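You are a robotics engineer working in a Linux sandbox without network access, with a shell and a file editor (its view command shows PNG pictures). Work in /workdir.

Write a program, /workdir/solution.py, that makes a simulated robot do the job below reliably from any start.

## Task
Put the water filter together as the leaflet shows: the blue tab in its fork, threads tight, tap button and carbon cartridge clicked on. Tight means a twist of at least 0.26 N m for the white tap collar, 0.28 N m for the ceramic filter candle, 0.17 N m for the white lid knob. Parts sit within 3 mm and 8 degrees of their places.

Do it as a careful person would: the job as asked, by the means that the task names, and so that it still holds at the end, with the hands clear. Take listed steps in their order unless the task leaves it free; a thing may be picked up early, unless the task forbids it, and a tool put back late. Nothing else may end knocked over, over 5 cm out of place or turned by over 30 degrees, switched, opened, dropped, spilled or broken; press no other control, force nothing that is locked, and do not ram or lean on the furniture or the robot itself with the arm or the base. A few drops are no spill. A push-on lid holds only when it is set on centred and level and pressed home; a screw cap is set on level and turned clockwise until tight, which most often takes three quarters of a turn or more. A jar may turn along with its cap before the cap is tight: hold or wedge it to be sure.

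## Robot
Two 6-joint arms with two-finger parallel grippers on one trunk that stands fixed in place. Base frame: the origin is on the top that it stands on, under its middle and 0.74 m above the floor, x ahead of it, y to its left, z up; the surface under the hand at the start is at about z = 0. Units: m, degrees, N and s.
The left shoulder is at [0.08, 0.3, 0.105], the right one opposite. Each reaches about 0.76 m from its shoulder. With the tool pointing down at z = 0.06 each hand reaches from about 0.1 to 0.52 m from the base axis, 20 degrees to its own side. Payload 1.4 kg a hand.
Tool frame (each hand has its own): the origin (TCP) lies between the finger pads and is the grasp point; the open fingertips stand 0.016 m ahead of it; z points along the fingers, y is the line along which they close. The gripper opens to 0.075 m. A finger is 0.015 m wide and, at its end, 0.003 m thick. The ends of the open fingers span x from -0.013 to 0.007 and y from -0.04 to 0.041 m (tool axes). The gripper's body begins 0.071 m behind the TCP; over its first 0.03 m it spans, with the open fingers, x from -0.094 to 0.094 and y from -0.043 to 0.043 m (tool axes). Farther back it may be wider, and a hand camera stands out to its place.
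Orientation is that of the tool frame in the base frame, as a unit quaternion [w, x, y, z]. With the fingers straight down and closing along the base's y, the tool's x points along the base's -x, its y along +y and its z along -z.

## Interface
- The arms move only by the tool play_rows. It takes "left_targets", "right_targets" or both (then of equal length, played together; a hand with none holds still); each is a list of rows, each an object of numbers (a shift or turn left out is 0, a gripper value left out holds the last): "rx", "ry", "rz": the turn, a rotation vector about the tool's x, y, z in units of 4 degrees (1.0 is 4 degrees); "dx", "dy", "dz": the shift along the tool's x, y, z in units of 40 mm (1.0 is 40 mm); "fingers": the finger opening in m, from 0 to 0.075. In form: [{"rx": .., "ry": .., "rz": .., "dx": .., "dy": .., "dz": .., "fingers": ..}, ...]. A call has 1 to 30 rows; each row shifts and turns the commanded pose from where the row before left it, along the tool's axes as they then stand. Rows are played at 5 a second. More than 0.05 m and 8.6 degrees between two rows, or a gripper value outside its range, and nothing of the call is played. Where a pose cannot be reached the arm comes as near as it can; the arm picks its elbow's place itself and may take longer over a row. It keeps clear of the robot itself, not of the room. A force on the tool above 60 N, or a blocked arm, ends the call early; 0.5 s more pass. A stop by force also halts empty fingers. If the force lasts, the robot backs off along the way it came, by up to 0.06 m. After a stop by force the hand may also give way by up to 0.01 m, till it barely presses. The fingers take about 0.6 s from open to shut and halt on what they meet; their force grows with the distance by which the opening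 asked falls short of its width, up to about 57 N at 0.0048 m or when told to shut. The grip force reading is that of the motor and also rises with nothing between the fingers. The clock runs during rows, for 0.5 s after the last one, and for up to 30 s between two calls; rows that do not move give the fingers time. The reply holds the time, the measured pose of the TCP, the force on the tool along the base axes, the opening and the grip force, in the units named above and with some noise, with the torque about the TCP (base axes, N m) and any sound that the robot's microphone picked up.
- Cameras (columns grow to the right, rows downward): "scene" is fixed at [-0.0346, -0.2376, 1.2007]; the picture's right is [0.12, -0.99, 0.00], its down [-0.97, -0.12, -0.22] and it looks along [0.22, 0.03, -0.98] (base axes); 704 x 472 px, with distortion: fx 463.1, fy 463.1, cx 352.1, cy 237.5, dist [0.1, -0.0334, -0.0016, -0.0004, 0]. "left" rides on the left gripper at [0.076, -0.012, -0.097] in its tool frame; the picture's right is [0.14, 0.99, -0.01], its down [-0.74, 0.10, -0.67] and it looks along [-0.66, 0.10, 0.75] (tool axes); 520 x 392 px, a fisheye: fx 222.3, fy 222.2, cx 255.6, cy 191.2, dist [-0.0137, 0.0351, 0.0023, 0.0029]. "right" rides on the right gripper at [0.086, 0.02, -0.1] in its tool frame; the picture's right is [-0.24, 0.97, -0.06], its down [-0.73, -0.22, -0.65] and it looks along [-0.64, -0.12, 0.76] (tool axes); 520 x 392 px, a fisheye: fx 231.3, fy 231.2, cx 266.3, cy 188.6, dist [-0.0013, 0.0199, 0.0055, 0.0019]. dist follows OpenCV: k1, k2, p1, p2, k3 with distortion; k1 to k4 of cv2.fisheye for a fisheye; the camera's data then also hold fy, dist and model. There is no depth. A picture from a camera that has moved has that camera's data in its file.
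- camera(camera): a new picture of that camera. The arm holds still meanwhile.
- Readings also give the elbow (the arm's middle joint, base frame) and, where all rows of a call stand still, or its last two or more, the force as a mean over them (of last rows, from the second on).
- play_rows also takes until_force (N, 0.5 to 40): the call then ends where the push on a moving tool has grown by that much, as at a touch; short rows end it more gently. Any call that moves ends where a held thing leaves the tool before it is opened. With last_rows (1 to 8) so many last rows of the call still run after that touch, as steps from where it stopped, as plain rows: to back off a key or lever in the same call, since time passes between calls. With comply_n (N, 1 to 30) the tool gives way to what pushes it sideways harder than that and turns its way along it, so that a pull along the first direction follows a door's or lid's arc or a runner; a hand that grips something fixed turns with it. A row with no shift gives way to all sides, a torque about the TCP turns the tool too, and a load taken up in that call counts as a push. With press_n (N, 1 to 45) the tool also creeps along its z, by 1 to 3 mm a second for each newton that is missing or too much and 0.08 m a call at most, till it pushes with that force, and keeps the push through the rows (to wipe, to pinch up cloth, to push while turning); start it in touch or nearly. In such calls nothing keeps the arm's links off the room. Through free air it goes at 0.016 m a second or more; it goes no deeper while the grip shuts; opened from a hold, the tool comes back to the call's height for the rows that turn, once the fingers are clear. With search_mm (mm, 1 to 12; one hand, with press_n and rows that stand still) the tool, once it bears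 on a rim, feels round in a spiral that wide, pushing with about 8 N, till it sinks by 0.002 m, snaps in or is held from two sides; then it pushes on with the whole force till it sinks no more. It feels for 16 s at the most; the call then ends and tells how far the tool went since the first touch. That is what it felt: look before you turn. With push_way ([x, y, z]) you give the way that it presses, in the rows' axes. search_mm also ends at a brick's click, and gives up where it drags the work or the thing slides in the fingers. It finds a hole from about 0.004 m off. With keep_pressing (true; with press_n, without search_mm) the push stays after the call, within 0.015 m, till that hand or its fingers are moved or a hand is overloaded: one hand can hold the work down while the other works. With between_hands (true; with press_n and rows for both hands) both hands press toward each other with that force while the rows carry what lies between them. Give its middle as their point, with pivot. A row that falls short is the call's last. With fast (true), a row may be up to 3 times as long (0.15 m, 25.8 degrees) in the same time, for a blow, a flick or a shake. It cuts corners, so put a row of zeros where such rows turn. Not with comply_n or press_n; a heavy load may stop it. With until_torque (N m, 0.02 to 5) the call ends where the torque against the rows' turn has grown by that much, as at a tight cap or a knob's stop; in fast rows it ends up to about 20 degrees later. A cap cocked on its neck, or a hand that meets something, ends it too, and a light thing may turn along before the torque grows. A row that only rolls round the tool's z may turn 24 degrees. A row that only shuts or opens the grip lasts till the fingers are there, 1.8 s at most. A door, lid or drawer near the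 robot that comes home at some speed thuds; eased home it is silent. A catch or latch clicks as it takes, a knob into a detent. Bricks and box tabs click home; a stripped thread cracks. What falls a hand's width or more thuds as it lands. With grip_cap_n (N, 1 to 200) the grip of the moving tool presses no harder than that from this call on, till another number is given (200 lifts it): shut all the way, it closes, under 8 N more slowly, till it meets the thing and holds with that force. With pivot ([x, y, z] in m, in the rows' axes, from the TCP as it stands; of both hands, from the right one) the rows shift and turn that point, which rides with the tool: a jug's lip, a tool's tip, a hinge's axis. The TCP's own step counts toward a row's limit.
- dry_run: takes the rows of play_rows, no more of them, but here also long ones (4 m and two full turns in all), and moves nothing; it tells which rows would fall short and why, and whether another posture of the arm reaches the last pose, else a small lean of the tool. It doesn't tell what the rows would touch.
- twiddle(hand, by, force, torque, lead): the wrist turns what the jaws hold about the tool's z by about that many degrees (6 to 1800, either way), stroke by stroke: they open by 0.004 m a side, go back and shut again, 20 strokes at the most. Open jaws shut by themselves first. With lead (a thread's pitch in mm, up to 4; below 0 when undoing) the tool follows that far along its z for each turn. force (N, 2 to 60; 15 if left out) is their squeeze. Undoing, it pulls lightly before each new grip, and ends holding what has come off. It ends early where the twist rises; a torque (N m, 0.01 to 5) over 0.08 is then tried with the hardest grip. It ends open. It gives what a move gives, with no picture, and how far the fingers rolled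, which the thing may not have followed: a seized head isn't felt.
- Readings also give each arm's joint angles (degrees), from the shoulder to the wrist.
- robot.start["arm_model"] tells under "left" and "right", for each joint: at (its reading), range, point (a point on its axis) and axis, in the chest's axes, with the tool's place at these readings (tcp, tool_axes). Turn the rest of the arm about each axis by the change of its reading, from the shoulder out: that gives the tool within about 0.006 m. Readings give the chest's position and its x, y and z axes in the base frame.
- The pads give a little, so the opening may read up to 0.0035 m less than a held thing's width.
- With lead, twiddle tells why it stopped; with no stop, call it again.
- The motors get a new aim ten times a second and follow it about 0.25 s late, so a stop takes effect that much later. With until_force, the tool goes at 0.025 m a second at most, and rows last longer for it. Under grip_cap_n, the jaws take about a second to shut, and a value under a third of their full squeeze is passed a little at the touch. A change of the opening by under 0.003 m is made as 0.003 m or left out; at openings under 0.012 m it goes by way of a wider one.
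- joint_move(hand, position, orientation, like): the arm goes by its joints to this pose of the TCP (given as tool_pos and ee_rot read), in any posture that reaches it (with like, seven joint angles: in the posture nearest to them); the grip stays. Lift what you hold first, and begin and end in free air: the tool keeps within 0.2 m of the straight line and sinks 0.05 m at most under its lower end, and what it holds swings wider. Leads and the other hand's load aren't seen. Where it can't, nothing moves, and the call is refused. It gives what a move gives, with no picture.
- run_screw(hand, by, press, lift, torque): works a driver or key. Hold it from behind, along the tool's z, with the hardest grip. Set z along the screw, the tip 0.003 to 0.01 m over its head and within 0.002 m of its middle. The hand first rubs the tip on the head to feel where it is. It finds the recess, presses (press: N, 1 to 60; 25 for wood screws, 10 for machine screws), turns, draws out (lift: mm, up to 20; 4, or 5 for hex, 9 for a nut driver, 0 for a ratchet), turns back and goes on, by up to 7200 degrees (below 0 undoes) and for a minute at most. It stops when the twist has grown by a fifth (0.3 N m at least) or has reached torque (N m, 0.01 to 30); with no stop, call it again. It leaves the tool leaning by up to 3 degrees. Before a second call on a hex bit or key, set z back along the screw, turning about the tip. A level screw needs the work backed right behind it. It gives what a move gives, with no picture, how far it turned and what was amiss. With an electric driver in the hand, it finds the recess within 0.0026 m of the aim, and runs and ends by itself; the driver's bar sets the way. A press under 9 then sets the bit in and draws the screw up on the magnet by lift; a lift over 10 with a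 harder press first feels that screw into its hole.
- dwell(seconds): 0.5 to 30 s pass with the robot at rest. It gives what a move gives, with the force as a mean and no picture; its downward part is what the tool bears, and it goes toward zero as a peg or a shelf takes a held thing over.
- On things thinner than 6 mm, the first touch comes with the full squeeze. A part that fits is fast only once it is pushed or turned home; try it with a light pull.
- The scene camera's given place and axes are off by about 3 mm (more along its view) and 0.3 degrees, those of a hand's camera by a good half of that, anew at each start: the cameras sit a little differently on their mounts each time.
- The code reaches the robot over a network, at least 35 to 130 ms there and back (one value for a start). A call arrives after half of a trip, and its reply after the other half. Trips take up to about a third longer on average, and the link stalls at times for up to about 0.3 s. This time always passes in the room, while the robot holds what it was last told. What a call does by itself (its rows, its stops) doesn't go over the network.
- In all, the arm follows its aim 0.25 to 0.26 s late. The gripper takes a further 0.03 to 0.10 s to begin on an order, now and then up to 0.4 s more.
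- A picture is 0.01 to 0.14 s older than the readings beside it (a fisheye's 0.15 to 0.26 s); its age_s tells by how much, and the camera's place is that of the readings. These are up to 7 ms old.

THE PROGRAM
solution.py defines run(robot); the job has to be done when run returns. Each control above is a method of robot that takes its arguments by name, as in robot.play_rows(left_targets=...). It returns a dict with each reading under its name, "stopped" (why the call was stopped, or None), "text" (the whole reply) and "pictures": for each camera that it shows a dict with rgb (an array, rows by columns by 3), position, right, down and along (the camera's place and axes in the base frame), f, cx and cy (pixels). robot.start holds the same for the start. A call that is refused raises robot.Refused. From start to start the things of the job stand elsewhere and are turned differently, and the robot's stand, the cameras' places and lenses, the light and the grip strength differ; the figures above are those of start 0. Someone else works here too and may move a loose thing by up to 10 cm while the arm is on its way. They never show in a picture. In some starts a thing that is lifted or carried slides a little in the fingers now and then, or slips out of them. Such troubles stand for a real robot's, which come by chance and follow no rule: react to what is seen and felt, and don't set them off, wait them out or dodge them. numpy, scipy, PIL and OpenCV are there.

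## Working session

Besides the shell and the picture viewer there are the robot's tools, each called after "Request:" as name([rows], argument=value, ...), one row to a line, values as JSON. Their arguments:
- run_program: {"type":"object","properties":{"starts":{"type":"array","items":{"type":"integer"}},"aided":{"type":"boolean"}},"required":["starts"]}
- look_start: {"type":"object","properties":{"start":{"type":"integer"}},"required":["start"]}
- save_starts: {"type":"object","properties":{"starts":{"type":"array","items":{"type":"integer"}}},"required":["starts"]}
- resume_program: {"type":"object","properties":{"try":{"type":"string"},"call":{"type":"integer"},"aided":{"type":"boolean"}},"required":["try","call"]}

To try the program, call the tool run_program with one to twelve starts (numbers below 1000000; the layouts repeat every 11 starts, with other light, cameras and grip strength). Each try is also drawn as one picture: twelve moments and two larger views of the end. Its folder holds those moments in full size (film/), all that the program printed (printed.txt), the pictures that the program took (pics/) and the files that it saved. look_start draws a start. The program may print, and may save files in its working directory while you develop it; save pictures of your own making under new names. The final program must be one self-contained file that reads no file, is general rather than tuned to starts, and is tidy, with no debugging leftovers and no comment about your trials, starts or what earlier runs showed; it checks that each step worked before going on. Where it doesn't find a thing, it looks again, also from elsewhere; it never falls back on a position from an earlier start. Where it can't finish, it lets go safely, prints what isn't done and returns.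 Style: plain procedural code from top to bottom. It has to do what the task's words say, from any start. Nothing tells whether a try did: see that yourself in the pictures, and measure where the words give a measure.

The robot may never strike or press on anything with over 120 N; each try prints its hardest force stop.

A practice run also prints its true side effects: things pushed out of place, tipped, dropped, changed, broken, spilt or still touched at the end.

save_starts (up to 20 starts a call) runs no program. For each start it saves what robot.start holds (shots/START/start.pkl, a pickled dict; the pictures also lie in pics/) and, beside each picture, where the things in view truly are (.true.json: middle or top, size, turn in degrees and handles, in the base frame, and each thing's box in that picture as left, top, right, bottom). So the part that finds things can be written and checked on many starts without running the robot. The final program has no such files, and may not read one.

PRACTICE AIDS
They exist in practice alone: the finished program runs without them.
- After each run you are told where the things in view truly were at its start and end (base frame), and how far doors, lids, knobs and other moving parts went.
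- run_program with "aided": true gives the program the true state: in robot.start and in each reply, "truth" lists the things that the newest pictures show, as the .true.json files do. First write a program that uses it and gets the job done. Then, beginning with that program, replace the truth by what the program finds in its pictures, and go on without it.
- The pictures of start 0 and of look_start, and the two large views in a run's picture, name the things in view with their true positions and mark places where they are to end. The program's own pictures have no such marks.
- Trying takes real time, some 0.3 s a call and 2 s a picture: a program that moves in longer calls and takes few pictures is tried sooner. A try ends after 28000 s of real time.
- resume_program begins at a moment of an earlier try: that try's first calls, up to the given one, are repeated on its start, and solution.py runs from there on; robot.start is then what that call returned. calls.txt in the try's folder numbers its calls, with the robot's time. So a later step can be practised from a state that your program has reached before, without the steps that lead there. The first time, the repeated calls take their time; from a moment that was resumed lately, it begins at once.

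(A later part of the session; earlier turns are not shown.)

```bash
cd /workdir && cat src/c_vision.py src/d_shapes.py
```

```text
# ---------------------------------------------------------------- pictures and edge fitting

def to_pixels(view, points):
    """Pixels of points that are given in the camera's axes."""
    k = view.dist
    x, y, z = points[..., 0], points[..., 1], points[..., 2]
    if view.model == "fisheye":
        r = np.hypot(x, y) + 1e-12
        a = np.minimum(np.arctan2(r, z), 1.5)
        gain = a * (1 + a ** 2 * (k[0] + a ** 2 * (k[1] + a ** 2 * (k[2] + a ** 2 * k[3])))) / r
        u, v = x * gain, y * gain
    else:
        x, y = x / z, y / z
        r2 = np.minimum(x * x + y * y, 2.0)
        gain = 1 + r2 * (k[0] + r2 * (k[1] + r2 * k[4]))
        u = x * gain + 2 * k[2] * x * y + k[3] * (r2 + 2 * x * x)
        v = y * gain + k[2] * (r2 + 2 * y * y) + 2 * k[3] * x * y
    return np.stack([view.f * u + view.cx, view.fy * v + view.cy], -1)


def sample(image, pixels):
    flat = pixels.reshape(-1, pixels.shape[-2], 2).astype(np.float32)
    return cv2.remap(image, flat, None, cv2.INTER_LINEAR).reshape(pixels.shape[:-1] + image.shape[2:])


def camera_pose(picture):
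    pose = shift(*np.array(picture["position"]) * 1000)
    axes = np.array([picture["right"], picture["down"], picture["along"]]).T
    pose[:3, :3] = Rotation.from_matrix(axes).as_matrix()
    return pose


def gradients(image):
    """The edges' power at each pixel, and that power as a vector at twice their angle."""
    smooth = cv2.GaussianBlur(image, (0, 0), 1.0)
    gx, gy = (cv2.Sobel(smooth, -1, *order, scale=0.125) for order in ((1, 0), (0, 1)))
    return (gx * gx + gy * gy).sum(2), np.stack([(gx * gx - gy * gy).sum(2), 2 * (gx * gy).sum(2)], -1)


def edge_field(image, valid, noise):
    power, doubled = gradients(image)
    return (doubled * (valid / (power + (3 * noise) ** 2))[..., None]).astype(np.float32)


def prepare(picture):
    """A view: the picture with its camera's pose, its valid area and its edge directions."""
    view = SimpleNamespace(**{key: picture[key] for key in ("f", "fy", "cx", "cy", "dist", "model")})
    view.pose = camera_pose(picture)
    rgb = picture["rgb"].astype(np.float32)
    view.valid = np.ones(rgb.shape[:2], np.uint8)
    if view.model == "fisheye":
        v, u = np.indices(view.valid.shape)
        radius = np.hypot(u - view.cx, v - view.cy)
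        lit = cv2.blur(rgb.max(2), (3, 3)) > 25
        view.valid = (radius < np.percentile(radius[lit], 99.9) - 5).astype(np.uint8)
    view.valid[:3] = view.valid[-3:] = view.valid[:, :3] = view.valid[:, -3:] = 0
    view.rgb = rgb / np.percentile(rgb[view.valid > 0], 85, axis=0).astype(np.float32)
    grey = view.rgb.mean(2, keepdims=True)
    view.image = np.concatenate([grey, view.rgb - grey], 2)
    view.noise = max(float(np.sqrt(np.percentile(gradients(view.image)[0][view.valid > 0], 35))), 0.002)
    view.field = edge_field(view.image, view.valid, view.noise)
    return view


def visible_edges(view, shape, pose, screen):
    """The shape's edges that are hidden neither by itself nor by the screen."""
    points, ways, weights = outline(shape, apply(inv(pose), view.pose[:3, 3]), 3.5 / view.f)
    seen = ~hidden(placed(shape, pose) + screen, apply(pose, points), view.pose[:3, 3])
    return points[seen], ways[seen], weights[seen]


def project(view, pose, points, ways):
    """Pixels of these edge points and the edges' normals there."""
    frame = inv(view.pose) @ pose
    pixels = to_pixels(view, apply(frame, points))
    along = to_pixels(view, apply(frame, points + ways * 0.1)) - pixels
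    along /= norm(along)[:, None] + 1e-12
    return pixels, np.stack([-along[:, 1], along[:, 0]], 1)


def edge_scores(field, pixels, normals, weights):
    """How well edges at these pixels (last axis but one) agree with the picture: 0 by chance, 1 at best."""
    doubled = np.stack([normals[:, 0] ** 2 - normals[:, 1] ** 2, 2 * normals[:, 0] * normals[:, 1]], 1)
    found = sample(field, pixels).reshape(pixels.shape[:-2] + (-1,))
    return found @ (doubled * weights[:, None]).ravel() / (weights.sum() + 1e-9)


def agreement(view, edges, pose):
    """How well those of the edges that lie in the picture agree with it."""
    if not len(edges[0]):
        return 0.0
    pixels, normals = project(view, pose, *edges[:2])
    return float(edge_scores(view.field, pixels[None], normals, edges[2] * sample(view.valid, pixels[None])[0])[0])


def edge_offsets(view, pixels, normals, reach):
    """For each point, how far along its normal the picture's edge lies, and how clear that edge is."""
    across = np.arange(-reach - 1.5, reach + 1.51, 0.25)
    along = np.stack([normals[:, 1], -normals[:, 0]], 1)
    strip = sum(sample(view.image, (pixels + along * t)[:, None] + normals[:, None] * across[:, None])
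                for t in (-1.5, -0.5, 0.5, 1.5)) / 4
    slope = norm(ndimage.gaussian_filter1d(strip, 2.4, axis=1, order=1, mode="nearest")) * 4
    clear = slope ** 2 / (slope ** 2 + (4 * view.noise) ** 2)
    peak = (slope >= np.roll(slope, 1, 1)) & (slope > np.roll(slope, -1, 1)) & (np.abs(across) <= reach)
    merit = peak * np.sqrt(slope) * clear * np.exp(-0.5 * (across / (0.6 * reach)) ** 2)
    rows, best = np.arange(len(pixels)), np.clip(merit.argmax(1), 1, len(across) - 2)
    low, mid, high = slope[rows, best - 1], slope[rows, best], slope[rows, best + 1]
    offsets = across[best] + 0.125 * np.clip((high - low) / (2 * mid - low - high + 1e-12), -1, 1)
    return offsets, clear[rows, best] * peak[rows, best] * (sample(view.valid, pixels[None])[0] > 0)


def pixel_slopes(view, pose, spread, values, points):
    frame = inv(view.pose) @ pose
    return slopes_of(lambda v: to_pixels(view, apply(frame @ nudge(spread @ v), points)), values)


def refine(view, edges, pose, spread, values, reaches):
    """Draws the edges onto the picture's edges, starting from these values."""
    points, ways, weights = edges
    for reach in reaches:
        pixels, normals = project(view, pose @ nudge(spread @ values), points, ways)
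        offsets, clear = edge_offsets(view, pixels, normals, reach)
        slopes = np.einsum("ni,nik->nk", normals, pixel_slopes(view, pose, spread, values, points))
        step = np.zeros(len(values))
        for width in (1.0, 0.5, 0.3, 0.3):
            trust = clear * weights / (1 + ((offsets - slopes @ step) / (width * reach)) ** 2) ** 2
            trust *= 3 / (1 + trust.sum() / 60)
            information = slopes.T @ (slopes * trust[:, None]) + np.eye(len(values))
            step = np.linalg.solve(information, slopes.T @ (trust * offsets) - values)
        values = values + step
    found = pose @ nudge(spread @ values)
    return SimpleNamespace(pose=found, values=values, doubt=inv(information), score=agreement(view, edges, found))


def match(view, edges, pose, spread):
    """The best fit of the edges near pose. spread turns values of 0 +- 1 into offsets in the pose's axes."""
    points, ways, weights = edges
    count = spread.shape[1]
    pixels, normals = project(view, pose, points, ways)
    some = np.flatnonzero(sample(view.valid, pixels[None])[0] > 0) if len(points) else []
    if len(some) < 12:
        return SimpleNamespace(pose=pose, values=np.zeros(count), doubt=np.eye(count), score=0.0)
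    some = some[::len(some) // 200 + 1]
    rng = np.random.default_rng(0)
    slopes = pixel_slopes(view, pose, spread, np.zeros(count), points[some]).reshape(-1, count)
    metric = np.linalg.cholesky(slopes.T @ slopes / len(some) + 1e-6 * np.eye(count))
    guesses = rng.normal(size=(int(np.clip(25 * (metric ** 2).sum(), 300, 8000)), count)) * 1.3
    for blur, keep in ((2.5, 60), (2.0, 40), (1.2, 25), (0.5, 5)):
        moved = pixels[some] + (guesses @ slopes.T).reshape(len(guesses), -1, 2)
        field = cv2.GaussianBlur(view.field, (0, 0), blur)
        merit = edge_scores(field, moved, normals[some], weights[some]) - 0.003 * (guesses ** 2).sum(1)
        guesses, best = guesses[np.argsort(-merit)], []
        while len(guesses) and len(best) < keep:
            best.append(guesses[0])
            guesses = guesses[norm((guesses - guesses[0]) @ metric) > max(blur, 1.5)]
        scatter = np.linalg.cholesky(inv(2 * np.eye(count) + metric @ metric.T * (1.2 / blur) ** 2))
        guesses = np.concatenate([best, np.repeat(best, 40, 0) + rng.normal(size=(len(best) * 40, count)) @ scatter.T])
    fits = [refine(view, edges, pose, spread, values, (4, 3, 2.5, 2, 1.5)) for values in best]
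    return max(fits, key=lambda found: found.score - 0.004 * found.values @ found.values)


def fit(view, shape, pose, spread, screen):
    """Fits the shape to the view; once more with fresh edges if it lay far from pose."""
    spread = np.diag(spread) if np.ndim(spread) == 1 else spread
    found = match(view, visible_edges(view, shape, pose, screen), pose, spread)
    edges = visible_edges(view, shape, found.pose, screen)
    if found.score > 0.1 and len(edges[0]) > 12:
        found = refine(view, edges, pose, spread, found.values, (3, 2, 1.5, 1.5))
    return found


# ---------------------------------------------------------------- the parts and the gripper

TAP_Y = -124.1
STUDS = [(45.1 * np.cos(a), 45.1 * np.sin(a)) for a in np.radians([60, 180, 300])]
TAP = [lathe([(5.4, 88.5, 1), (10.4, 88.5, 1), (10.4, 71.8, 0.5), (14.8, 71.8, 1), (14.8, 38.1, 1), (4.5, 38.1, 0),
              (4.5, 22, 0.5), (0, 22, 0), (0, 50, 0), (5.4, 50, 0)], 0, TAP_Y)]
SHAPES = {
    "base": [lathe([(0, 44.5, 0), (28.1, 44.5, 0.5), (28.1, 51.1, 1), (32.4, 51.1, 0.5), (32.4, 44.5, 1), (84.5, 44.5, 0),
                    (88.5, 0, 1), (0, 0, 0)]),
             lathe([(82, 119.6, 0), (83.8, 119.6, 0), (83.8, 44.5, 0), (82, 44.5, 0)], clear=True),
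             box((-9, 9), (-111, -83), (44, 62), 0), box((83.4, 103), (-16.4, 16.4), (102.3, 117.1)),
             box((89.6, 103), (11.8, 16.4), (117.1, 127)), box((89.6, 103), (-16.4, -11.8), (117.1, 127))] + TAP,
    "spindle": [lathe([(0, 60.2, 0), (3.6, 60.2, 1), (4.8, 58.6, 0.5), (4.8, 38, 0.5), (9.3, 38, 1), (9.3, 35.5, 0.5),
                       (4.8, 35.5, 0), (4.8, 1, 1), (0, 0, 0)])],
    "seal": [lathe([(10.8, 4.6, 1), (14.9, 4.6, 1), (14.9, 0, 1), (10.8, 0, 1)])],
    "collar": [lathe([(5.2, 20.3, 1), (15.8, 20.3, 1), (15.8, 0, 1), (10.8, 0, 0), (10.8, 16, 0), (5.2, 16, 0)])],
    "button": [lathe([(0, 18, 0), (7, 17, 0), (13.4, 14.6, 1), (13.4, 0, 1), (0, 0, 0)])],
    "mineral": [lathe([(0, 39.3, 0), (11, 39.3, 0), (12.4, 38, 1), (12.4, 30.6, 0.5), (27.3, 30.6, 1), (27.3, 26.2, 1),
                       (27.3, 4.9, 1), (27.3, 0, 1), (0, 0, 0)])],
    "carbon": [lathe([(0, 29.6, 0), (24.5, 29.6, 0), (26.8, 28.4, 1), (26.8, 4.9, 1), (27.2, 0, 1), (0, 0, 0)])],
    "deck": [lathe([(0, 44.1, 0), (8.5, 44.1, 1), (8.5, 19.8, 1), (77.8, 19.8, 0), (79.9, 17.7, 0.7), (79.9, 12.6, 0.3),
                    (87, 12.4, 0.3), (87, 7.2, 1), (80, 7.2, 0), (80, 0, 0), (0, 0, 0)]),
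             box((86, 110.8), (-10.3, 10.3), (8.2, 11.8))] + [post(x, y, 5, 38.1, 19.8) for x, y in STUDS],
    "washer": [lathe([(5.9, 4.5, 1), (16.8, 4.5, 1), (16.8, 0, 1), (5.9, 0, 1)])],
    "candle": [lathe([(0, 92.8, 0), (12.7, 92.8, 0), (14.2, 91.3, 1), (14.2, 78.2, 1), (18.8, 71.6, 0), (18.8, 15.7, 1),
                      (18.9, 0, 1), (5.3, 0, 1), (5.3, 14, 0), (0, 14, 0)])],
    "sleeve": [lathe([(20.2, 69, 1), (22.9, 69, 1), (22.9, 62.3, 1), (22.9, 6, 1), (22.9, 0, 1), (20.2, 0, 0)])],
    "tank": [lathe([(81.7, 116, 0), (83.8, 116, 0), (83.8, 0, 0), (81.7, 0, 0)], clear=True)],
    "lid": [lathe([(0, 46.8, 0), (2, 46.8, 1), (3, 45.8, 0), (3, 35.3, 1), (11.4, 35.3, 1), (11.4, 20.5, 1),
                   (87, 12.2, 1), (87, 7, 1), (80, 7, 0), (80, 0, 0), (0, 0, 0)])],
    "knob": [lathe([(0, 28.7, 0), (12.8, 28.7, 0.3), (17, 25.4, 1), (17, 17.5, 0.5), (14.3, 15.3, 0.5), (11.5, 15.3, 0),
                    (11.5, 0, 1), (0, 0, 0)])],
}
FINGER_RIDGE = np.array([(-45.5, 1.7, -31.2), (-4.9, -0.5, 13.2), (6.5, 0.0, 15.4), (7.0, 2.2, 14.8),
                         (7.0, 7.15, -12.4), (7.0, 21.2, -46.0)])


def gripper_shape(opening):
    tip = [(-7, 0.3, 16.5), (8, 0.3, 16.5), (-7, 3, 16.5), (8, 3, 16.5),
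           (-31, 0.3, -12), (8, 0.3, -12), (-31, 8.5, -12), (8, 8.5, -12)]
    root = tip[4:] + [(-58, 0.5, -38), (-95, 1, -50), (-95, 25, -50), (8, 25, -50),
                      (-95, 1, -72), (8, 1, -72), (-95, 25, -72), (8, 25, -72)]
    fingers = [hull([(x, side * (y + opening / 2), z) for x, y, z in corners], 0)
               for side in (1, -1) for corners in (tip, root)]
    return fingers + [box((-96, 13), (-52, 52), (-97, -62), 0), box((-76, -12), (-33, 33), (-200, -97), 0)]


def gripper_balls(opening, camera):
    """Balls (x, y, z, radius) that outline the hand."""
    balls = []
    for z in (15, 10, 4, -3, -11, -20, -29, -39, -50, -62):
        back, thick = np.interp(z, (-50, -39, 0, 15), (-94, -53, -18, -5)), np.interp(z, (-50, -12, 15), (25, 7, 3))
        for x in np.linspace(back, 7, int((7 - back) / (6 - z / 7)) + 2):
            balls += [(x, side * (opening / 2 + y), z, 0) for side in (1, -1) for y in (0, thick)[x not in (back, 7):]]
    balls += [(x, y, -80, 19) for x in (-79, -54, -29, -4) for y in (-35, -12, 12, 35)]
    balls += [(-44, 0, z, 33) for z in (-115, -140, -165)]
    return np.array(balls + [(x, camera[1], -105, 10) for x in (15, 35, 55)] + [(*camera + (7, 0, -8), 24)])


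def finger_edges(opening):
    points, ways = [], []
    for side in (1, -1):
        ridge = (FINGER_RIDGE + (0, opening / 2, 0)) * (1, side, 1)
        for a, b in zip(ridge, ridge[1:]):
            count = int(norm(b - a) / 3 + 0.6)
            points += [a + (b - a) * (k + 0.5) / count for k in range(count)]
            ways += [(b - a) / norm(b - a)] * count
    return np.array(points), np.array(ways), np.ones(len(points))
```

```bash
cd /workdir && cat src/e_arm.py src/f_motion.py
```

```text
# ---------------------------------------------------------------- the arms and their errors
# The readings come from the motors, so the hands truly stand off them. A Kalman filter learns that
# from every fit of a thing. Its state, cell.errors, holds a block for each arm and some for the things.

DOWN = np.diag([-1.0, 1.0, -1.0, 1.0])
WRIST = shift(-44, 0, -166.3)
LOW = np.array([-148.0, -88, 28, -88, 2, -118])  # the elbow is kept short of stretched
HIGH = np.array([173.0, 118, 175, 88, 178, 118])
PLAY_DOUBT = [0.6, 0.6, 0.6, 0.2, 0.2, 0.2]
ARM_DOUBT = ([1, 1.5, 1.5, 2.5, 2, 2]  # joint zeros
             + [0.5, 0.5, 0.7]  # sag of the three pitch joints
             + [12, 12, 8, 0.7, 1.5, 0.3]  # the arm's foot
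             + [1.5, 1.5, 1.5, 0.4, 0.4, 0.4]  # the tool on the wrist
             + PLAY_DOUBT)  # play, anew in each picture
# x, y and turn of the loose thing in view and of the filter's base; how a thing's size and lean seem in one picture
THING, BASE, LOOKS = (slice(2 * len(ARM_DOUBT) + k, 2 * len(ARM_DOUBT) + k + 3) for k in (0, 3, 6))
TABLE, SIZE = LOOKS.stop, LOOKS.stop + 1  # the table's height, and all things' size in percent


def links(arm, joints):
    """The poses of the upper arm, the forearm, the wrist and the tool."""
    q = np.moveaxis(joints, -1, 0)
    upper = arm.foot @ spin("z", -arm.side * q[0]) @ shift(20, 0, 105) @ spin("y", q[1])
    fore = upper @ shift(z=264) @ spin("y", q[2] - 90)
    wrist = fore @ shift(245, 0, 60) @ spin("y", q[3] - 90)
    hand = wrist @ shift(z=-74) @ spin("x", arm.side * (q[4] - 90)) @ spin("z", arm.side * q[5])
    return upper, fore, wrist, hand @ DOWN @ inv(WRIST)


def joints_of(arm, tool):
    """The joint angles that give this tool pose, or each of a stack; a stretched elbow where it is too far."""
    wrist = inv(arm.foot) @ tool @ WRIST @ DOWN
    heading = bearing(wrist[..., :3, 3])
    wrist = spin("z", -heading) @ wrist
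    swing = np.degrees(np.arcsin(np.clip(-wrist[..., 1, 2], -1, 1)))
    pitch = np.arctan2(wrist[..., 0, 2], wrist[..., 2, 2])
    roll = bearing((spin("x", -swing) @ spin("y", -np.degrees(pitch)) @ wrist)[..., :3, 0])
    out, up = wrist[..., 0, 3] - 20 + 74 * np.sin(pitch), wrist[..., 2, 3] - 105 + 74 * np.cos(pitch)
    fore = np.hypot(245, 60)
    cosine = (out ** 2 + up ** 2 - 264 ** 2 - fore ** 2) / (2 * 264 * fore)
    bend = np.arccos(np.clip(cosine, -1, 1))
    shoulder = np.degrees(np.arctan2(out, up) - np.arctan2(fore * np.sin(bend), 264 + fore * np.cos(bend)))
    elbow = np.degrees(bend + np.arctan2(60, 245))
    return np.stack([-arm.side * heading, shoulder, elbow, np.degrees(pitch) + 180 - shoulder - elbow,
                     90 + arm.side * swing, arm.side * roll], -1)


def joint_margin(joints):
    return np.minimum(joints - LOW, HIGH - joints).min(-1)


def joint_errors(errors, joints):
    sag = np.zeros(joints.shape)
    sag[..., 1:4] = errors[6:9] * np.sin(np.radians(np.cumsum(joints[..., 1:4], -1)))
    return errors[:6] + sag


def true_tool(arm, joints=None, errors=None):
    """Where the tool truly is at these joint readings (the present ones if none are given)."""
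    joints = arm.joints if joints is None else joints
    errors = (cell.errors if errors is None else errors)[arm.block]
    tool = links(arm, joints + joint_errors(errors, joints))[3]
    return arm.foot @ nudge(errors[9:15]) @ inv(arm.foot) @ tool @ nudge(errors[15:21] + errors[21:27])


def joints_for(arm, tool):
    """The joint readings at which the tool truly has this pose."""
    errors = cell.errors[arm.block]
    joints = joints_of(arm, arm.foot @ inv(arm.foot @ nudge(errors[9:15])) @ tool
                       @ inv(nudge(errors[15:21] + errors[21:27])))
    return joints - joint_errors(errors, joints - joint_errors(errors, joints))


def forget(part, doubts):
    """Starts this part of the filter's state anew, at zero."""
    cell.errors[part] = cell.doubt[part, :] = cell.doubt[:, part] = 0
    cell.doubt[part, part] = np.diag(np.square(doubts))


def loosen(part, doubts):
    cell.doubt[part, part] += np.diag(np.square(doubts))


def note(reply):
    """Takes over the readings of a reply."""
    cell.reply = reply
    cell.heard += str(reply.get("heard", ""))
    for arm in cell.arms:
        arm.read = shift(*np.array(reply[arm.name + "_tool_pos"]) * 1000)
        arm.read[:3, :3] = Rotation.from_quat(np.roll(reply[arm.name + "_ee_rot"], -1)).as_matrix()
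        arm.joints = joints_of(arm, arm.read)
        arm.opening = reply[arm.name + "_opening"] * 1000
        arm.force = np.array(reply.get(arm.name + "_mean force", reply[arm.name + "_contact_force"]))
        arm.torque = np.array(reply[arm.name + "_wrist_torque"])


def set_up(robot):
    """The arms, their cameras' true places on the hands, and the filter."""
    count = len(ARM_DOUBT)
    cell.robot, cell.heard, cell.count, cell.built, cell.covered = robot, "", 0, SHAPES["base"], 0
    cell.things, cell.base, cell.watched, cell.size, cell.mistaken, cell.fitted = [], None, None, None, [], []
    cell.arms = [SimpleNamespace(name=name, side=side, foot=shift(60, 300 * side), load=None, calibrated=False,
                                 strain=0.0, block=slice(i * count, (i + 1) * count))
                 for i, (name, side) in enumerate((("left", 1), ("right", -1)))]
    cell.errors = np.zeros(SIZE + 1)
    cell.doubt = np.diag(np.square(ARM_DOUBT * 2 + [0] * 9 + [5, 2.0]))
    note(robot.start)
    for arm in cell.arms:
        view = prepare(robot.start["pictures"][arm.name])
        fingers = match(view, finger_edges(arm.opening), arm.read, np.eye(6, 3) * 1.5)
        arm.bracket = inv(arm.read) @ view.pose
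        arm.mount = inv(fingers.pose) @ view.pose if fingers.score > 0.5 else arm.bracket
        slopes = slopes_of(lambda errors: true_tool(arm, errors=errors)[:3, 3], cell.errors)
        gain = cell.doubt @ slopes.T @ inv(slopes @ cell.doubt @ slopes.T + 4.0 ** 2 * np.eye(3))
        cell.doubt -= gain @ slopes @ cell.doubt


# ---------------------------------------------------------------- keeping clear and moving

ROW_UNITS = {"dx": 40, "dy": 40, "dz": 40, "rx": 4, "ry": 4, "rz": 4}
ROOM = 22.0  # more clearance than this counts no further
UPPER_ARM, FOREARM = [box((-35, 35), (-40, 40), (-30, 300), 0)], [box((-35, 275), (-40, 40), (-30, 100), 0)]
WRIST_LINK = [box((-40, 35), (-35, 35), (-110, 0), 0)]
ARM_BALLS = [np.array([(x, 0, 60, 33) for x in (90, 130, 170, 210, 245)]), np.array([(0, 0, -40, 33)])]
STAND = [post(0, 0, 54, 50, -10), dict(box((-24, 24), (-24, 24), (0, 700)), clear=True)] + [
    body for y in (300, -300)
    for body in (post(64, y, 61, 112, -10), post(60, y, 46, 160), box((22, 102), (y - 106, y + 106), (-10, 57)))]


def arm_shape(arm):
    tool = true_tool(arm)
    parts = [placed(shape, pose) for shape, pose in zip((UPPER_ARM, FOREARM, WRIST_LINK), links(arm, arm.joints))]
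    camera = box(*(arm.mount[:3, 3, None] + ((-65, 25), (-18, 18), (-25, 12))), 0)
    load = placed(arm.load.shape, arm.load.hold) if arm.load else []
    return sum(parts, placed(gripper_shape(arm.opening) + [camera] + load, tool))


def other(arm):
    return cell.arms[arm.side > 0]


def standing():
    return [thing for thing in cell.things if not any(thing is arm.load for arm in cell.arms)]


def obstacles(without=None):
    """Everything on the table as one shape."""
    return sum((placed(thing.shape, thing.pose) for thing in standing() if thing is not without), STAND + cell.clutter)


def clearance(arm, joints, opening, around, carried=None):
    """For each set of joint angles, how near the arm and the points it carries come to the shape around."""
    tools = true_tool(arm, joints)
    groups = [(tools, gripper_balls(opening, arm.mount[:3, 3])), *zip(links(arm, joints)[1:3], ARM_BALLS)]
    if carried is not None:
        groups.append((tools, np.c_[carried, np.zeros(len(carried))]))
    points = np.concatenate([apply(poses, balls[:, :3]) for poses, balls in groups], 1)
    radii = np.concatenate([balls[:, 3] for _, balls in groups])
    over_table = points[..., 2] - cell.errors[TABLE] + 10 * (radii == 0)
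    return np.minimum((np.minimum(distances(around, points), over_table) - radii).min(1), ROOM)


def skin(shape):
    """Points that outline a shape for keeping it clear of others."""
    spacing = max(8.0, shape[0]["high"][0] / 4)
    points = np.concatenate([outline(shape, np.array(eye), spacing / 1e4)[0] for eye in ((1e4, 0, 0), (0, 1e4, 0))])
    return points[np.unique(np.round(points / spacing * 1.5), axis=0, return_index=True)[1]]


def row(offset=(0.0,), fingers=None):
    """The row for this shift and turn; with fingers, also for that opening."""
    values = {key: float(value / unit) for key, unit, value in zip(ROW_UNITS, ROW_UNITS.values(), offset)}
    return values if fingers is None else dict(values, fingers=float(np.clip(fingers, 0, 75)) / 1000)


def play(arm, rows, **options):
    """Plays the rows. Tells whether a force or torque ended them early."""
    arm.strain = 0.0
    for first in range(0, len(rows), 30):
        try:
            note(cell.robot.play_rows(**{arm.name + "_targets": rows[first:first + 30]}, **options))
        except cell.robot.Refused as refusal:
            raise Trouble(f"a move was refused ({refusal})")
        if arm.load and "left the tool" in str(cell.reply["stopped"]):
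            kind, arm.load = arm.load.kind, None
            raise Lost(f"the {kind} slipped out of the fingers")
        if cell.reply["stopped"]:
            return True
    return False


def rows_through(arm, joints, brisk=False, pace=1.0):
    """Rows from the tool's reading through the poses of these joint readings; brisk ones skip some."""
    if joint_margin(joints).min() < -1:
        raise Trouble(f"the {arm.name} arm does not reach there")

    def length(a, b):
        step = offset_of(inv(a) @ b)
        return max(norm(step[:3]) / 47, norm(step[3:]) / 8.3) / pace

    poses, here, rows = links(arm, joints)[3], links(arm, arm.joints + arm.strain)[3], []
    for i, pose in enumerate(poses):
        if brisk and i + 1 < len(poses) and length(here, poses[i + 1]) < 1:
            continue
        step, count = offset_of(inv(here) @ pose), int(length(here, pose)) + 1
        for k in range(count):
            rows.append(row(offset_of(inv(nudge(step * k / count)) @ nudge(step * (k + 1) / count))))
        here = pose
    return rows


def line(start, goal, stride):
    """Poses on the straight way to goal, at most stride apart."""
    step = offset_of(inv(start) @ goal)
    count = int(max(norm(step[:3]) / stride, norm(step[3:]) / min(stride / 2, 6))) + 1
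    return np.array([start @ nudge(step * k / count) for k in range(1, count + 1)])


def move(arm, goal, stride=15.0, rest=1, **options):
    """Moves the tool straight to goal, then rests for so many rows."""
    rows = rows_through(arm, joints_for(arm, line(true_tool(arm), goal, stride)))
    return play(arm, rows + [row()] * rest, **options)


def settle(arm, goal, within=0.5):
    """Moves to goal and corrects what the soft joints fell short by."""
    for _ in range(3):
        error = offset_of(inv(true_tool(arm)) @ goal)
        if norm(error[:3]) < within and norm(error[3:]) < 1:
            return
        move(arm, goal)


def rise(arm, height):
    """Straight up by this height, or as far as the arm gets. A hand that has pressed needs a second go."""
    goal = shift(z=height) @ true_tool(arm)
    for _ in range(2):
        joints = joints_for(arm, line(true_tool(arm), goal, 15.0))
        joints = joints[np.cumprod(joint_margin(joints) > 0.5) > 0]
        if len(joints) and goal[2, 3] - true_tool(arm)[2, 3] > min(5, height / 2):
            play(arm, rows_through(arm, joints))


def hop(arm, goal):
    """Goes to a near goal from above. All joints come in the same way each time, so their friction and play repeat."""
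    up, over, down = joints_for(arm, np.array([shift(z=9) @ true_tool(arm), shift(z=9) @ goal, goal]))
    swung = np.clip([up, over + (0.8, 0, 0, 0, 2, 1.5), over, down], LOW, HIGH)
    play(arm, rows_through(arm, swung[[0, 1, 1, 2, 3, 3]]))


def easing(arm):
    """Rows that end a push."""
    return rows_through(arm, np.array([arm.joints] * 3)) if np.any(arm.strain) else []


def set_fingers(arm, opening, rows=4, **options):
    play(arm, easing(arm) + [row(fingers=opening)] * rows, **options)


def way_to(arm, goal):
    """Joint readings along a free way to the goal's, by way of up to two points above its ends."""
    around = obstacles() + arm_shape(other(arm))
    carried = apply(arm.load.hold, skin(arm.load.shape)) if arm.load else None
    ends = np.array([arm.joints, goal])
    end_points, end_gaps = true_tool(arm, ends)[:, :3, 3], clearance(arm, ends, arm.opening, around, carried)

    def leg(a, b, stride=4):
        return np.linspace(a, b, int(np.abs(b - a) @ (1, 1, 0.7, 0.5, 0.4, 0.3) / stride) + 2)[1:]

    def spare(a, b):
        joints = leg(a, b)
        away = norm(true_tool(arm, joints)[:, None, :3, 3] - end_points)
        wanted = np.minimum((end_gaps - 2 + 0.15 * away).min(1), ROOM - 2)
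        return (clearance(arm, joints, arm.opening, around, carried) - wanted).min()

    rng, near = np.random.default_rng(0), [[end] for end in ends]
    tried = {}
    for scatter in (0, 0.4, 0.7, 1.0, 1.3, 1.3):
        for end, points in zip(ends, near):
            raised = end + scatter * rng.normal((0, -22, -8, 0, 0, 0), (8, 14, 18, 18, 8, 20), (6, 6))
            points += [q for q in np.clip(raised, LOW + 3, HIGH - 3) if scatter and spare(end, q) > 0]
        pairs = [(i, j) for i in range(len(near[0])) for j in range(len(near[1])) if (i, j) not in tried]
        pairs.sort(key=lambda p: norm(np.diff([ends[0], near[0][p[0]], near[1][p[1]], ends[1]], axis=0)).sum())
        for i, j in pairs[:14]:
            tried[i, j] = spare(near[0][i], near[1][j])
            if tried[i, j] > 0:
                corners = [ends[0], near[0][i], near[1][j], ends[1]]
                return np.concatenate([leg(a, b, 1) for a, b in zip(corners, corners[1:])])
    raise Trouble(f"no free way for the {arm.name} arm")


def travel(arm, goal, opening=None):
    """Takes the tool through free air to the goal pose; an empty hand takes on this opening there."""
    joints = joints_for(arm, goal)
    if joint_margin(joints) < 0:
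        raise Trouble(f"the {arm.name} arm does not reach there")
    stopped = play(arm, rows_through(arm, way_to(arm, joints), brisk=True) + [row(fingers=opening)] * 2)
    if stopped or norm(true_tool(arm)[:3, 3] - goal[:3, 3]) > 20:
        raise Trouble(f"the {arm.name} arm was stopped on its way")


def tool_at(point, heading, tilt):
    """The tool pose at a point, with level jaws; the fingers lean from straight down toward the heading."""
    return shift(*point) @ spin("z", heading) @ spin("y", -tilt) @ DOWN


def park(arm):
    """Takes the arm high and to its own side."""
    goal = arm.foot @ spin("z", 55 * arm.side) @ tool_at((290, 0, 260), 0, 40)
    if norm(true_tool(arm)[:3, 3] - goal[:3, 3]) > 30:
        travel(arm, goal)
```

```bash
cd /workdir && cat src/g_look.py src/h_scene.py
```

```text
# ---------------------------------------------------------------- looking with a hand's camera

LEAST, GOOD = 0.3, 0.5  # the agreement of a thing's edges at which it counts as seen, and as well seen


def snap(arm):
    """A view from the hand's camera, placed where the filter expects it."""
    view = prepare(cell.robot.camera(camera=arm.name)["pictures"][arm.name])
    view.arm, view.joints = arm, joints_of(arm, view.pose @ inv(arm.bracket))
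    forget(slice(arm.block.stop - 6, arm.block.stop), PLAY_DOUBT)
    view.pose = true_tool(arm, view.joints) @ arm.mount
    return view


def screen_for(view, thing):
    """What may hide the thing from the view: the hands, their loads and the other things."""
    arm, tool = view.arm, view.pose @ inv(view.arm.mount)
    screen = placed(gripper_shape(arm.opening), tool) + arm_shape(other(arm))
    if arm.load and arm.load is not thing:
        screen += placed(arm.load.shape, tool @ arm.load.hold)
    return sum((placed(it.shape, it.pose) for it in standing() if it is not thing and norm((it.pose - tool)[:3, 3]) < 400), screen)


def watch(thing, doubt):
    """Makes a loose thing the one in view, its place known only to within doubt."""
    cell.watched = thing
    forget(THING, [doubt, doubt, doubt * (1.0 if thing.lying else 0.6)])


def corrected(thing, change):
    """The thing's pose after this change of the filter's state."""
    x, y, turn = change[BASE] if thing is cell.base else change[THING] * (thing is cell.watched)
    place = thing.pose[:3, 3]
    return (shift(*place + (x, y, change[TABLE])) @ spin("z", turn) @ shift(*-place) @ thing.pose
            @ grow(1 + change[SIZE] / 100))


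def best_fit(view, thing, pose, spreads):
    """Fits the thing with wider and wider spreads, till one fits well. Gives the fit and its spread's number."""
    screen, best, most = screen_for(view, thing), (None, None), 0.0
    for number, spread in enumerate(spreads):
        found = fit(view, thing.face, pose, spread, screen)
        merit = found.score - 0.007 * found.values @ found.values - 0.07 * number
        if found.score > LEAST + 0.05 * number and merit > max(most, LEAST - 0.1):
            best, most = (found, number), merit
        if most > GOOD - 0.04:
            break
    return best


def locate(view, thing):
    """Fits a thing that rests on the table, and lets the filter learn from it. Gives the fit, or None."""
    forget(LOOKS, np.array([20, 30, 30]) / thing.face[0]["high"][0])
    arm, before = view.arm, cell.errors.copy()

    def seen(camera, where):
        return grow(1 / size_of(where)) @ inv(camera) @ where

    def expected(errors):
        size, *leans = errors[LOOKS]
        where = corrected(thing, errors - before) @ nudge([0, 0, 0, *leans, 0]) @ grow(1 + size / 100)
        return seen(true_tool(arm, view.joints, errors) @ arm.mount, where)

    back, place = inv(expected(before)), BASE if thing is cell.base else THING
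    slopes = slopes_of(lambda errors: offset_of(back @ expected(errors)), before)
    slacks = [np.array([1, 1, 0.5]) * slack for slack in ((0, 4, 14) if thing is cell.base else (0, 14))]
    spreads = [np.linalg.cholesky(slopes @ cell.doubt @ slopes.T + slopes[:, place] * slack ** 2 @ slopes[:, place].T)
               for slack in slacks]
    found, number = best_fit(view, thing, thing.pose, spreads)
    if not found:
        return None
    loosen(place, slacks[number])
    gain = cell.doubt @ slopes.T @ inv(spreads[number].T)
    measured = offset_of(back @ seen(view.pose, found.pose))
    for _ in range(3):
        missing = measured - offset_of(back @ expected(cell.errors))
        cell.errors = cell.errors + gain @ np.linalg.solve(spreads[number], missing)
    cell.doubt = cell.doubt - gain @ (np.eye(6) - found.doubt) @ gain.T
    view.pose = true_tool(arm, view.joints) @ arm.mount
    change = cell.errors - before
    growth = grow(1 + change[SIZE] / 100)
    cell.size *= growth[0, 0]
    for it in cell.things:
        it.pose, it.hold, it.grasped = corrected(it, change), it.hold @ growth, it.grasped @ growth
    return found


def see_base(arm):
    """Takes a picture and finds the filter in it. Gives the view."""
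    view = snap(arm)
    if not locate(view, cell.base):
        raise Lost("the filter's base is not where it was seen")
    return view


def check_hold(view):
    """Fits the hand's load and notes how it sits in the fingers; it may have slid since it was grasped."""
    arm, thing = view.arm, view.arm.load
    tool = view.pose @ inv(arm.mount)
    axes, grip = thing.grasped[:3, :3].T / size_of(thing.grasped), apply(inv(thing.grasped), (0, 0, 6))
    ray = grip - apply(inv(thing.grasped), arm.mount[:3, 3])
    seeming = np.r_[ray * 0.25 / thing.face[0]["high"][0], 0, 0, 0]
    spreads = []
    for slide in (1.0, 3.5):
        turns = axes * (1.0, 2.5 * slide, 1.0)
        spreads.append(np.c_[np.block([[axes * (1.2 * slide, 0.6, 1.2 * slide), np.cross(grip, np.radians(turns.T)).T],
                                       [np.zeros((3, 3)), turns]]), seeming])
    found, number = best_fit(view, thing, tool @ thing.grasped, spreads)
    if found:
        thing.hold = thing.grasped @ nudge(spreads[number][:, :6] @ found.values[:6])
        thing.grasped = thing.hold if number else thing.grasped
    return found


def new_thing(kind, pose, lying=False):
    """shape: all its bodies; face: those that it is recognised by; hold: its pose in the tool's axes while held."""
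    cell.count += 1
    return SimpleNamespace(number=cell.count, kind=kind, shape=SHAPES[kind], face=SHAPES[kind], pose=pose, lying=lying,
                           hold=np.eye(4), grasped=np.eye(4), stopovers=0)


def calibrate(arm):
    """Looks at the base from several sides, so that the filter knows the arm's errors there."""
    park(other(arm))
    for swing, tilt, back, side in ((0, 35, 50, 0), (30, 20, 70, 50), (-35, 45, 40, -50), (0, 50, 130, 0), (0, 25, 20, 0)):
        middle = cell.base.pose[:3, 3]
        heading = bearing(middle - arm.foot[:3, 3]) + swing * arm.side
        back += max(norm(middle - arm.foot[:3, 3]) - 520, 0)
        point = apply(shift(*middle) @ spin("z", heading), (-back, side * arm.side, 185))
        goals = np.array([tool_at(point, heading, tilt + more) for more in (0, 10, 20, 30)])
        good = merits(arm, goals, (0,), arm.opening, obstacles()) > 12
        if good.any():
            travel(arm, goals[good][0])
            see_base(arm)
    arm.calibrated = True


# ---------------------------------------------------------------- finding the things on the table

# Colours against the table's: brightness, red against blue, green, and roughness; and how far each may be off.
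PLAIN = np.array([(-0.05, -0.01, 0.0, 0), (0.3, 0.08, 0.04, 9)])
WHITE = np.array([(0.2, 0.03, 0.0, 0), (0.22, 0.07, 0.04, 9)])
GREY = np.array([(-0.53, -0.07, 0.0, 0), (0.28, 0.09, 0.04, 9)])
MOTTLED = np.array([(-0.65, -0.04, 0.0, 0.42), (0.7, 0.1, 0.04, 0.12)])
BLACK = np.array([(-1.25, -0.12, 0.0, 0), (0.3, 0.12, 0.05, 9)])
HOLE = np.array([(-1.6, -0.2, 0.0, 0), (0.55, 0.3, 0.12, 9)])
BLUE = np.array([(-0.47, -0.96, -0.06, 0), (0.35, 0.25, 0.12, 9)])
MESH = np.array([(-0.42, -0.44, -0.03, 0), (0.4, 0.2, 0.06, 9)])
GLASS = np.array([(-0.15, -0.15, 0.01, 0), (0.25, 0.12, 0.05, 9)])
RED = np.array([(-0.55, 0.42, -0.12, 0), (0.3, 0.22, 0.07, 9)])
CLAY = np.array([(0.12, 0.27, 0.02, 0), (0.25, 0.1, 0.04, 9)])
# For each kind: how many there are, the least agreement of its edges and of its colours, its circles
# (radius, height) that show from above, and circles of colour. The kinds that are hardest to mistake come first.
MARKS = {
    "lid": (1, 0.4, 0.45, [(86.8, 10)], [(35, 18, BLUE), (72, 14, BLUE)]),
    "deck": (1, 0.35, 0.6, [(79.9, 18.4), (87, 10)], [(25, 18.4, WHITE), (65, 18.4, WHITE)]),
    "base": (1, 0.42, 0.5, [(84.1, 44.9), (32, 51.3), (83.8, 120.3)], [(82, 85, GLASS)]),
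    "tank": (1, 0.42, 0.5, [(83.4, 116.4), (83.4, 0)], [(82, 58, GLASS)]),
    "sleeve": (3, 0.5, 0.65, [(22.9, 69), (20.2, 69)], [(7, 69, HOLE), (21.5, 69, MESH)]),
    "washer": (3, 0.6, 0.65, [(16.8, 3), (5.9, 3)], [(11.5, 4.5, BLACK), (1, 2, GREY), (24, 0, PLAIN)]),
    "seal": (1, 0.45, 0.65, [(14.9, 3), (10.8, 3)], [(12.8, 4.6, RED), (22, 0, PLAIN)]),
    "button": (1, 0.65, 0.65, [(13.4, 14.6)], [(2, 18, BLUE), (8, 17, BLUE), (28, 0, PLAIN)]),
    "candle": (3, 0.3, 0.55, [], [(4, 37, CLAY), (14, 28, CLAY), (58, 0, PLAIN)]),
    "collar": (1, 0.65, 0.65, [(15.8, 20.3), (5.2, 20.3)], [(11, 20.3, WHITE), (1, 20.3, HOLE)]),
    "mineral": (1, 0.55, 0.65, [(27.3, 30.6), (12.4, 38)], [(20, 30.6, WHITE), (5, 39.3, WHITE)]),
    "knob": (1, 0.6, 0.65, [(17.3, 24.8)], [(2, 28.5, WHITE), (7, 28, WHITE), (12, 27, WHITE), (34, 0, PLAIN)]),
    "carbon": (1, 0.22, 0.6, [(26.8, 28.4)], [(8, 29.6, MOTTLED), (20, 29.6, MOTTLED), (40, 20, PLAIN)]),
    "spindle": (1, 0.2, 0.65, [(9.3, 38)], [(0, 14, GREY), (0, 26, GREY), (5, 38, GREY), (0, 52, GREY), (19, 30, PLAIN)]),
}
LYING = shift(z=18.7) @ spin("y", 90) @ shift(z=-44)  # a candle on its side


def silhouette(view, shape, margin=2):
    """The pixels that the shape covers."""
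    mask = np.zeros_like(view.valid)
    for body in shape:
        points = apply(inv(view.pose) @ body["pose"], body["points"])
        if points[:, 2].min() > 5:
            cv2.fillConvexPoly(mask, cv2.convexHull(to_pixels(view, points).clip(-999, 1999).astype(np.int32)), 1)
    return ndimage.binary_dilation(mask, iterations=margin)


def cover(view, shape):
    """Leaves out what the shape hides."""
    view.valid[silhouette(view, [body for body in shape if not body["clear"]])] = 0
    view.field *= view.valid[..., None]


def from_above(view, image, height=0):
    """The image laid on the table's map, as if all in it were at this height."""
    height = 4 * round(height / 4)
    if height not in view.levels:
        view.levels[height] = to_pixels(view, apply(inv(view.pose), MAP + (height + cell.errors[TABLE]) * UP))
    return sample(image, view.levels[height])


def overview(view):
    """Readies a view for searching: leaves out the robot and takes the colours against the table's."""
    view.levels = {}
    cover(view, arm_shape(cell.arms[0]) + arm_shape(cell.arms[1]) + STAND)
    worktop = (from_above(view, view.valid) > 0) & (np.abs(MAP[..., :2] - (320, 0)) < (300, 650)).all(-1)
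    columns, rows = view.levels[0][worktop][::7].T.astype(int)
    v, u = (np.indices(view.valid.shape).T - (rows.mean(), columns.mean())).T.clip(-0.55 * view.f, 0.55 * view.f) / view.f
    terms, shades = np.stack([u * 0 + 1, u, v, u * u, u * v, v * v], -1), np.log(view.rgb + 0.02)
    factors = np.r_[[np.median(shades[rows, columns], 0)], np.zeros((5, 3))]
    for within in (0.3, 0.2, 0.15, 0.1):
        plain = np.abs(shades[rows, columns] - terms[rows, columns] @ factors - within / 4).max(1) < within
        some = terms[rows[plain], columns[plain]]
        factors = np.linalg.solve(some.T @ some + np.diag([1e-6, 1, 1, 3, 3, 3]), some.T @ shades[rows[plain], columns[plain]])
    rgb = view.rgb / np.exp(terms @ factors)
    grey = rgb.mean(2) + 0.15
    bright = np.log(grey - 0.05) - 0.08
    rough = np.sqrt(np.abs(ndimage.gaussian_filter(bright ** 2, 2.5) - ndimage.gaussian_filter(bright, 2.5) ** 2))
    view.tone = np.float32(np.stack([bright, (rgb[..., 0] - rgb[..., 2]) / grey, (rgb[..., 1] - rgb.mean(2)) / grey, rough], -1))
    sharp = gradients(np.float32(rgb))[0] > 0.07 ** 2
    view.busy = sharp | (np.abs(ndimage.gaussian_filter(view.tone[..., :3], (1, 1, 0)) - (-0.3, -0.03, 0)) > (0.5, 0.15, 0.07)).any(-1)
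    return view


def like(tones, valid, colour):
    """How well the tones agree with the colour, from 0 to 1."""
    return np.float32(np.where(valid, np.exp(-0.25 * (((tones - colour[0]) / colour[1]) ** 2).sum(-1)), 0.4))


def ring_means(image, radius):
    """The image's mean on a circle round each place of the map; of an edge field, what runs along the circle."""
    count = int(radius / PITCH) + 3
    offsets = PITCH * (np.arange(-count, count + 1)[:, None] * 1j + np.arange(-count, count + 1))
    ring = np.exp(-0.5 * ((np.abs(offsets) - radius) / 1.2) ** 2)
    if image.ndim == 2:
        return cv2.filter2D(image, -1, ring / ring.sum())
    kernel = ring / ring.sum() * np.exp(2j * np.angle(offsets))
    return cv2.filter2D(image[..., 0], -1, kernel.real) + cv2.filter2D(image[..., 1], -1, kernel.imag)


def likeness(view, kind, size):
    """For each place of the map, how much it looks like a thing of this kind."""
    rings, colours = MARKS[kind][3:]
    edges = [ring_means(edge_field(from_above(view, view.image, z), from_above(view, view.valid, z), view.noise), r * size)
             for r, z in rings]
    shades = [ring_means(from_above(view, like(view.tone, view.valid, colour), z), r * size) for r, z, colour in colours]
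    return 1.5 * np.abs(np.prod(shades, 0)) ** (1 / len(shades)) + sum(edges) / max(len(edges), 1)


def colour_match(view, kind, pose):
    """How well the colours agree with a thing of this kind at the pose, or at each of a stack."""
    marks = [(circle(radius, height, 12), colour) for radius, height, colour in MARKS[kind][4]]
    if kind == "candle":
        marks = [(np.array([(-10, y, z) for y in across for z in along]), colour) for across, along, colour
                 in (((-11, 0, 11), (20, 32, 44, 56, 68), CLAY), ((-7, 7), (7, 84), WHITE))]
    if kind == "deck":
        marks.append((circle(5, 12, 4) + (99, 0, 0), BLUE))
    spots = [(to_pixels(view, apply(inv(view.pose) @ pose, points)), colour) for points, colour in marks]
    shades = [like(sample(view.tone, at), sample(view.valid, at), colour).mean(-1) for at, colour in spots]
    return np.prod(shades, 0) ** (1 / len(shades))


def candidates(view, kind):
    """The places that look most like a thing of this kind: each the agreement of edges and colours, and the pose."""
    shape, alike, found = SHAPES[kind], likeness(view, kind, cell.size), []
    best = alike.max()
    while len(found) < 5 and alike.max() > best - 0.6:
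        place = MAP[np.unravel_index(alike.argmax(), alike.shape)]
        alike[norm(MAP - place) < 1.3 * shape[0]["high"][0] + 12] = -9
        poses = shift(*place + cell.errors[TABLE] * UP) @ spin("z", np.arange(0.0, 360.0, 5.0)) @ grow(cell.size)
        spread = np.eye(6)[:, (0, 1, 5)] * (2.5, 2.5, 3)
        if kind == "candle":
            poses = np.concatenate([shift(x, y) @ poses[:36] for x in range(-18, 19, 4) for y in range(-18, 19, 4)])
            pose = poses[colour_match(view, kind, poses @ LYING).argmax()]
            poses, spread = pose @ spin("z", np.array([0, 180])) @ LYING, np.eye(6)[:, (1, 2, 3)] * (3, 4, 5)
        elif kind == "deck":
            poses = poses[[colour_match(view, kind, poses).argmax()]]
        elif kind == "base":
            poses = poses[np.argsort([agreement(view, visible_edges(view, shape[2:], pose, []), pose) for pose in poses])[-3:]]
        else:
            poses, spread = poses[:1], spread[:, :2]
        fitted = max((fit(view, shape, pose, spread, []) for pose in poses), key=lambda fitted: fitted.score)
        found.append((fitted.score, colour_match(view, kind, fitted.pose), fitted.pose))
    return found


def size_seen(views):
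    """The size of the parts against their shapes, from the large round ones."""
    sizes = np.arange(0.82, 1.13, 0.02)
    merits = [sum(likeness(view, kind, size).max() for kind in ("lid", "tank") for view in views) for size in sizes]
    return np.average(sizes, weights=np.exp(15 / len(views) * (np.array(merits) - max(merits))))


def footprint(thing):
    radius = 18 if thing.lying else thing.shape[0]["high"][0]
    return apply(thing.pose, (0, 0, 44 * thing.lying))[:2], radius * size_of(thing.pose)


def find_thing(views, kind):
    """The likeliest further thing of this kind that shows in the views, or None."""
    found = sorted((each for view in views for each in candidates(view, kind)), key=lambda each: -each[0] - each[1])
    for score, colour, pose in found:
        thing = new_thing(kind, pose, kind == "candle")
        middle, radius = footprint(thing)
        taken = standing() + [it for it in cell.mistaken if it.kind == kind]
        apart = all(norm(middle - footprint(it)[0]) > 0.8 * (radius + footprint(it)[1]) for it in taken)
        if score > MARKS[kind][1] and colour > MARKS[kind][2] and apart and distances(cell.clutter[1:], np.r_[middle, 0]) > 0:
            return thing


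def missing(kind):
    return MARKS[kind][0] - cell.fitted.count(kind) - sum(it.kind == kind for it in cell.things)


def find_things(views):
    """Adds the missing things that show in the views, and maps what else stands on the table."""
    cell.size, cell.clutter = cell.size or size_seen(views[-1:]), []
    for thing in standing():
        cover(views[-1], placed(thing.shape, thing.pose))
    for kinds in (list(MARKS)[:4], list(MARKS)[4:]):
        for kind in kinds:
            while missing(kind) > 0 and (thing := find_thing(views, kind)):
                cell.things.append(thing)
                for view in views:
                    cover(view, placed(thing.shape, thing.pose))
        map_clutter(views)


def map_clutter(views):
    """Maps what is not bare table in any view that shows it: low things, and large bright ones that stand tall."""
    def morphed(area, operation, width):
        disc = cv2.getStructuringElement(cv2.MORPH_ELLIPSE, (int(width / PITCH) | 1,) * 2)
        return cv2.morphologyEx(np.uint8(area), operation, disc) > 0

    known = sum((placed(thing.shape, thing.pose) for thing in standing()), [])
    seen, bare, bright = (np.zeros(MAP.shape[:2], bool) for _ in range(3))
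    for view in views:
        shows = from_above(view, view.valid * ~silhouette(view, known, 4)) > 0
        busy = shows & (from_above(view, np.uint8(view.busy)) > 0)
        bright |= busy & (from_above(view, view.tone)[..., 0] > 0)
        seen, bare = seen | shows, bare | shows & ~morphed(busy, cv2.MORPH_CLOSE, 18)
    low = morphed(morphed(seen & ~bare, cv2.MORPH_OPEN, 16), cv2.MORPH_ERODE, 6)
    tall = morphed(bright & ~bare & (MAP[..., 0] > 450), cv2.MORPH_CLOSE, 60)
    tall &= morphed(morphed(tall, cv2.MORPH_OPEN, 110), cv2.MORPH_DILATE, 50)
    cell.clutter = [heap(low, 45), heap(tall, 290, 0.2)]
    cell.bare = ~low & ~tall & (from_above(views[0], np.ones_like(views[0].valid)) > 0)


def scene_view():
    picture = cell.robot.camera(camera="scene")["pictures"]["scene"]
    return overview(prepare(picture))


def survey(kinds, views=()):
    """Finds all things anew, with the arms swung aside; looks again from elsewhere while one of these kinds is missing."""
    views = list(views)
    for heading, out, height in ((105, 270, 250), (135, 400, 260), (35, 270, 250)):
        for arm in cell.arms:
            if heading > 105:
                travel(arm, arm.foot @ spin("z", heading * arm.side) @ tool_at((270, 0, 250), 0, 40))
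            travel(arm, arm.foot @ spin("z", heading * arm.side) @ tool_at((out, 0, height), 0, 40))
        views.append(scene_view())
        if heading == 105:
            cell.things = [arm.load for arm in cell.arms if arm.load] + ([cell.base] if cell.fitted else [])
            if cell.fitted:
                find_base(views[-1])
        find_things(views)
        if not any(missing(kind) for kind in kinds):
            break
    if not cell.fitted:
        cell.base = next((thing for thing in cell.things if thing.kind == "base"), None)
        forget(BASE, [8, 8, 2])


def find_base(view):
    """Finds the partly built filter again if it has been moved."""
    base = cell.base
    near, far = (fit(view, base.shape, base.pose, np.eye(6)[:, (0, 1, 5)] * spread, []) for spread in ((7, 7, 1), (45, 45, 8)))
    if far.score > near.score + 0.08:
        base.pose = far.pose
        forget(BASE, [8, 8, 2])
```

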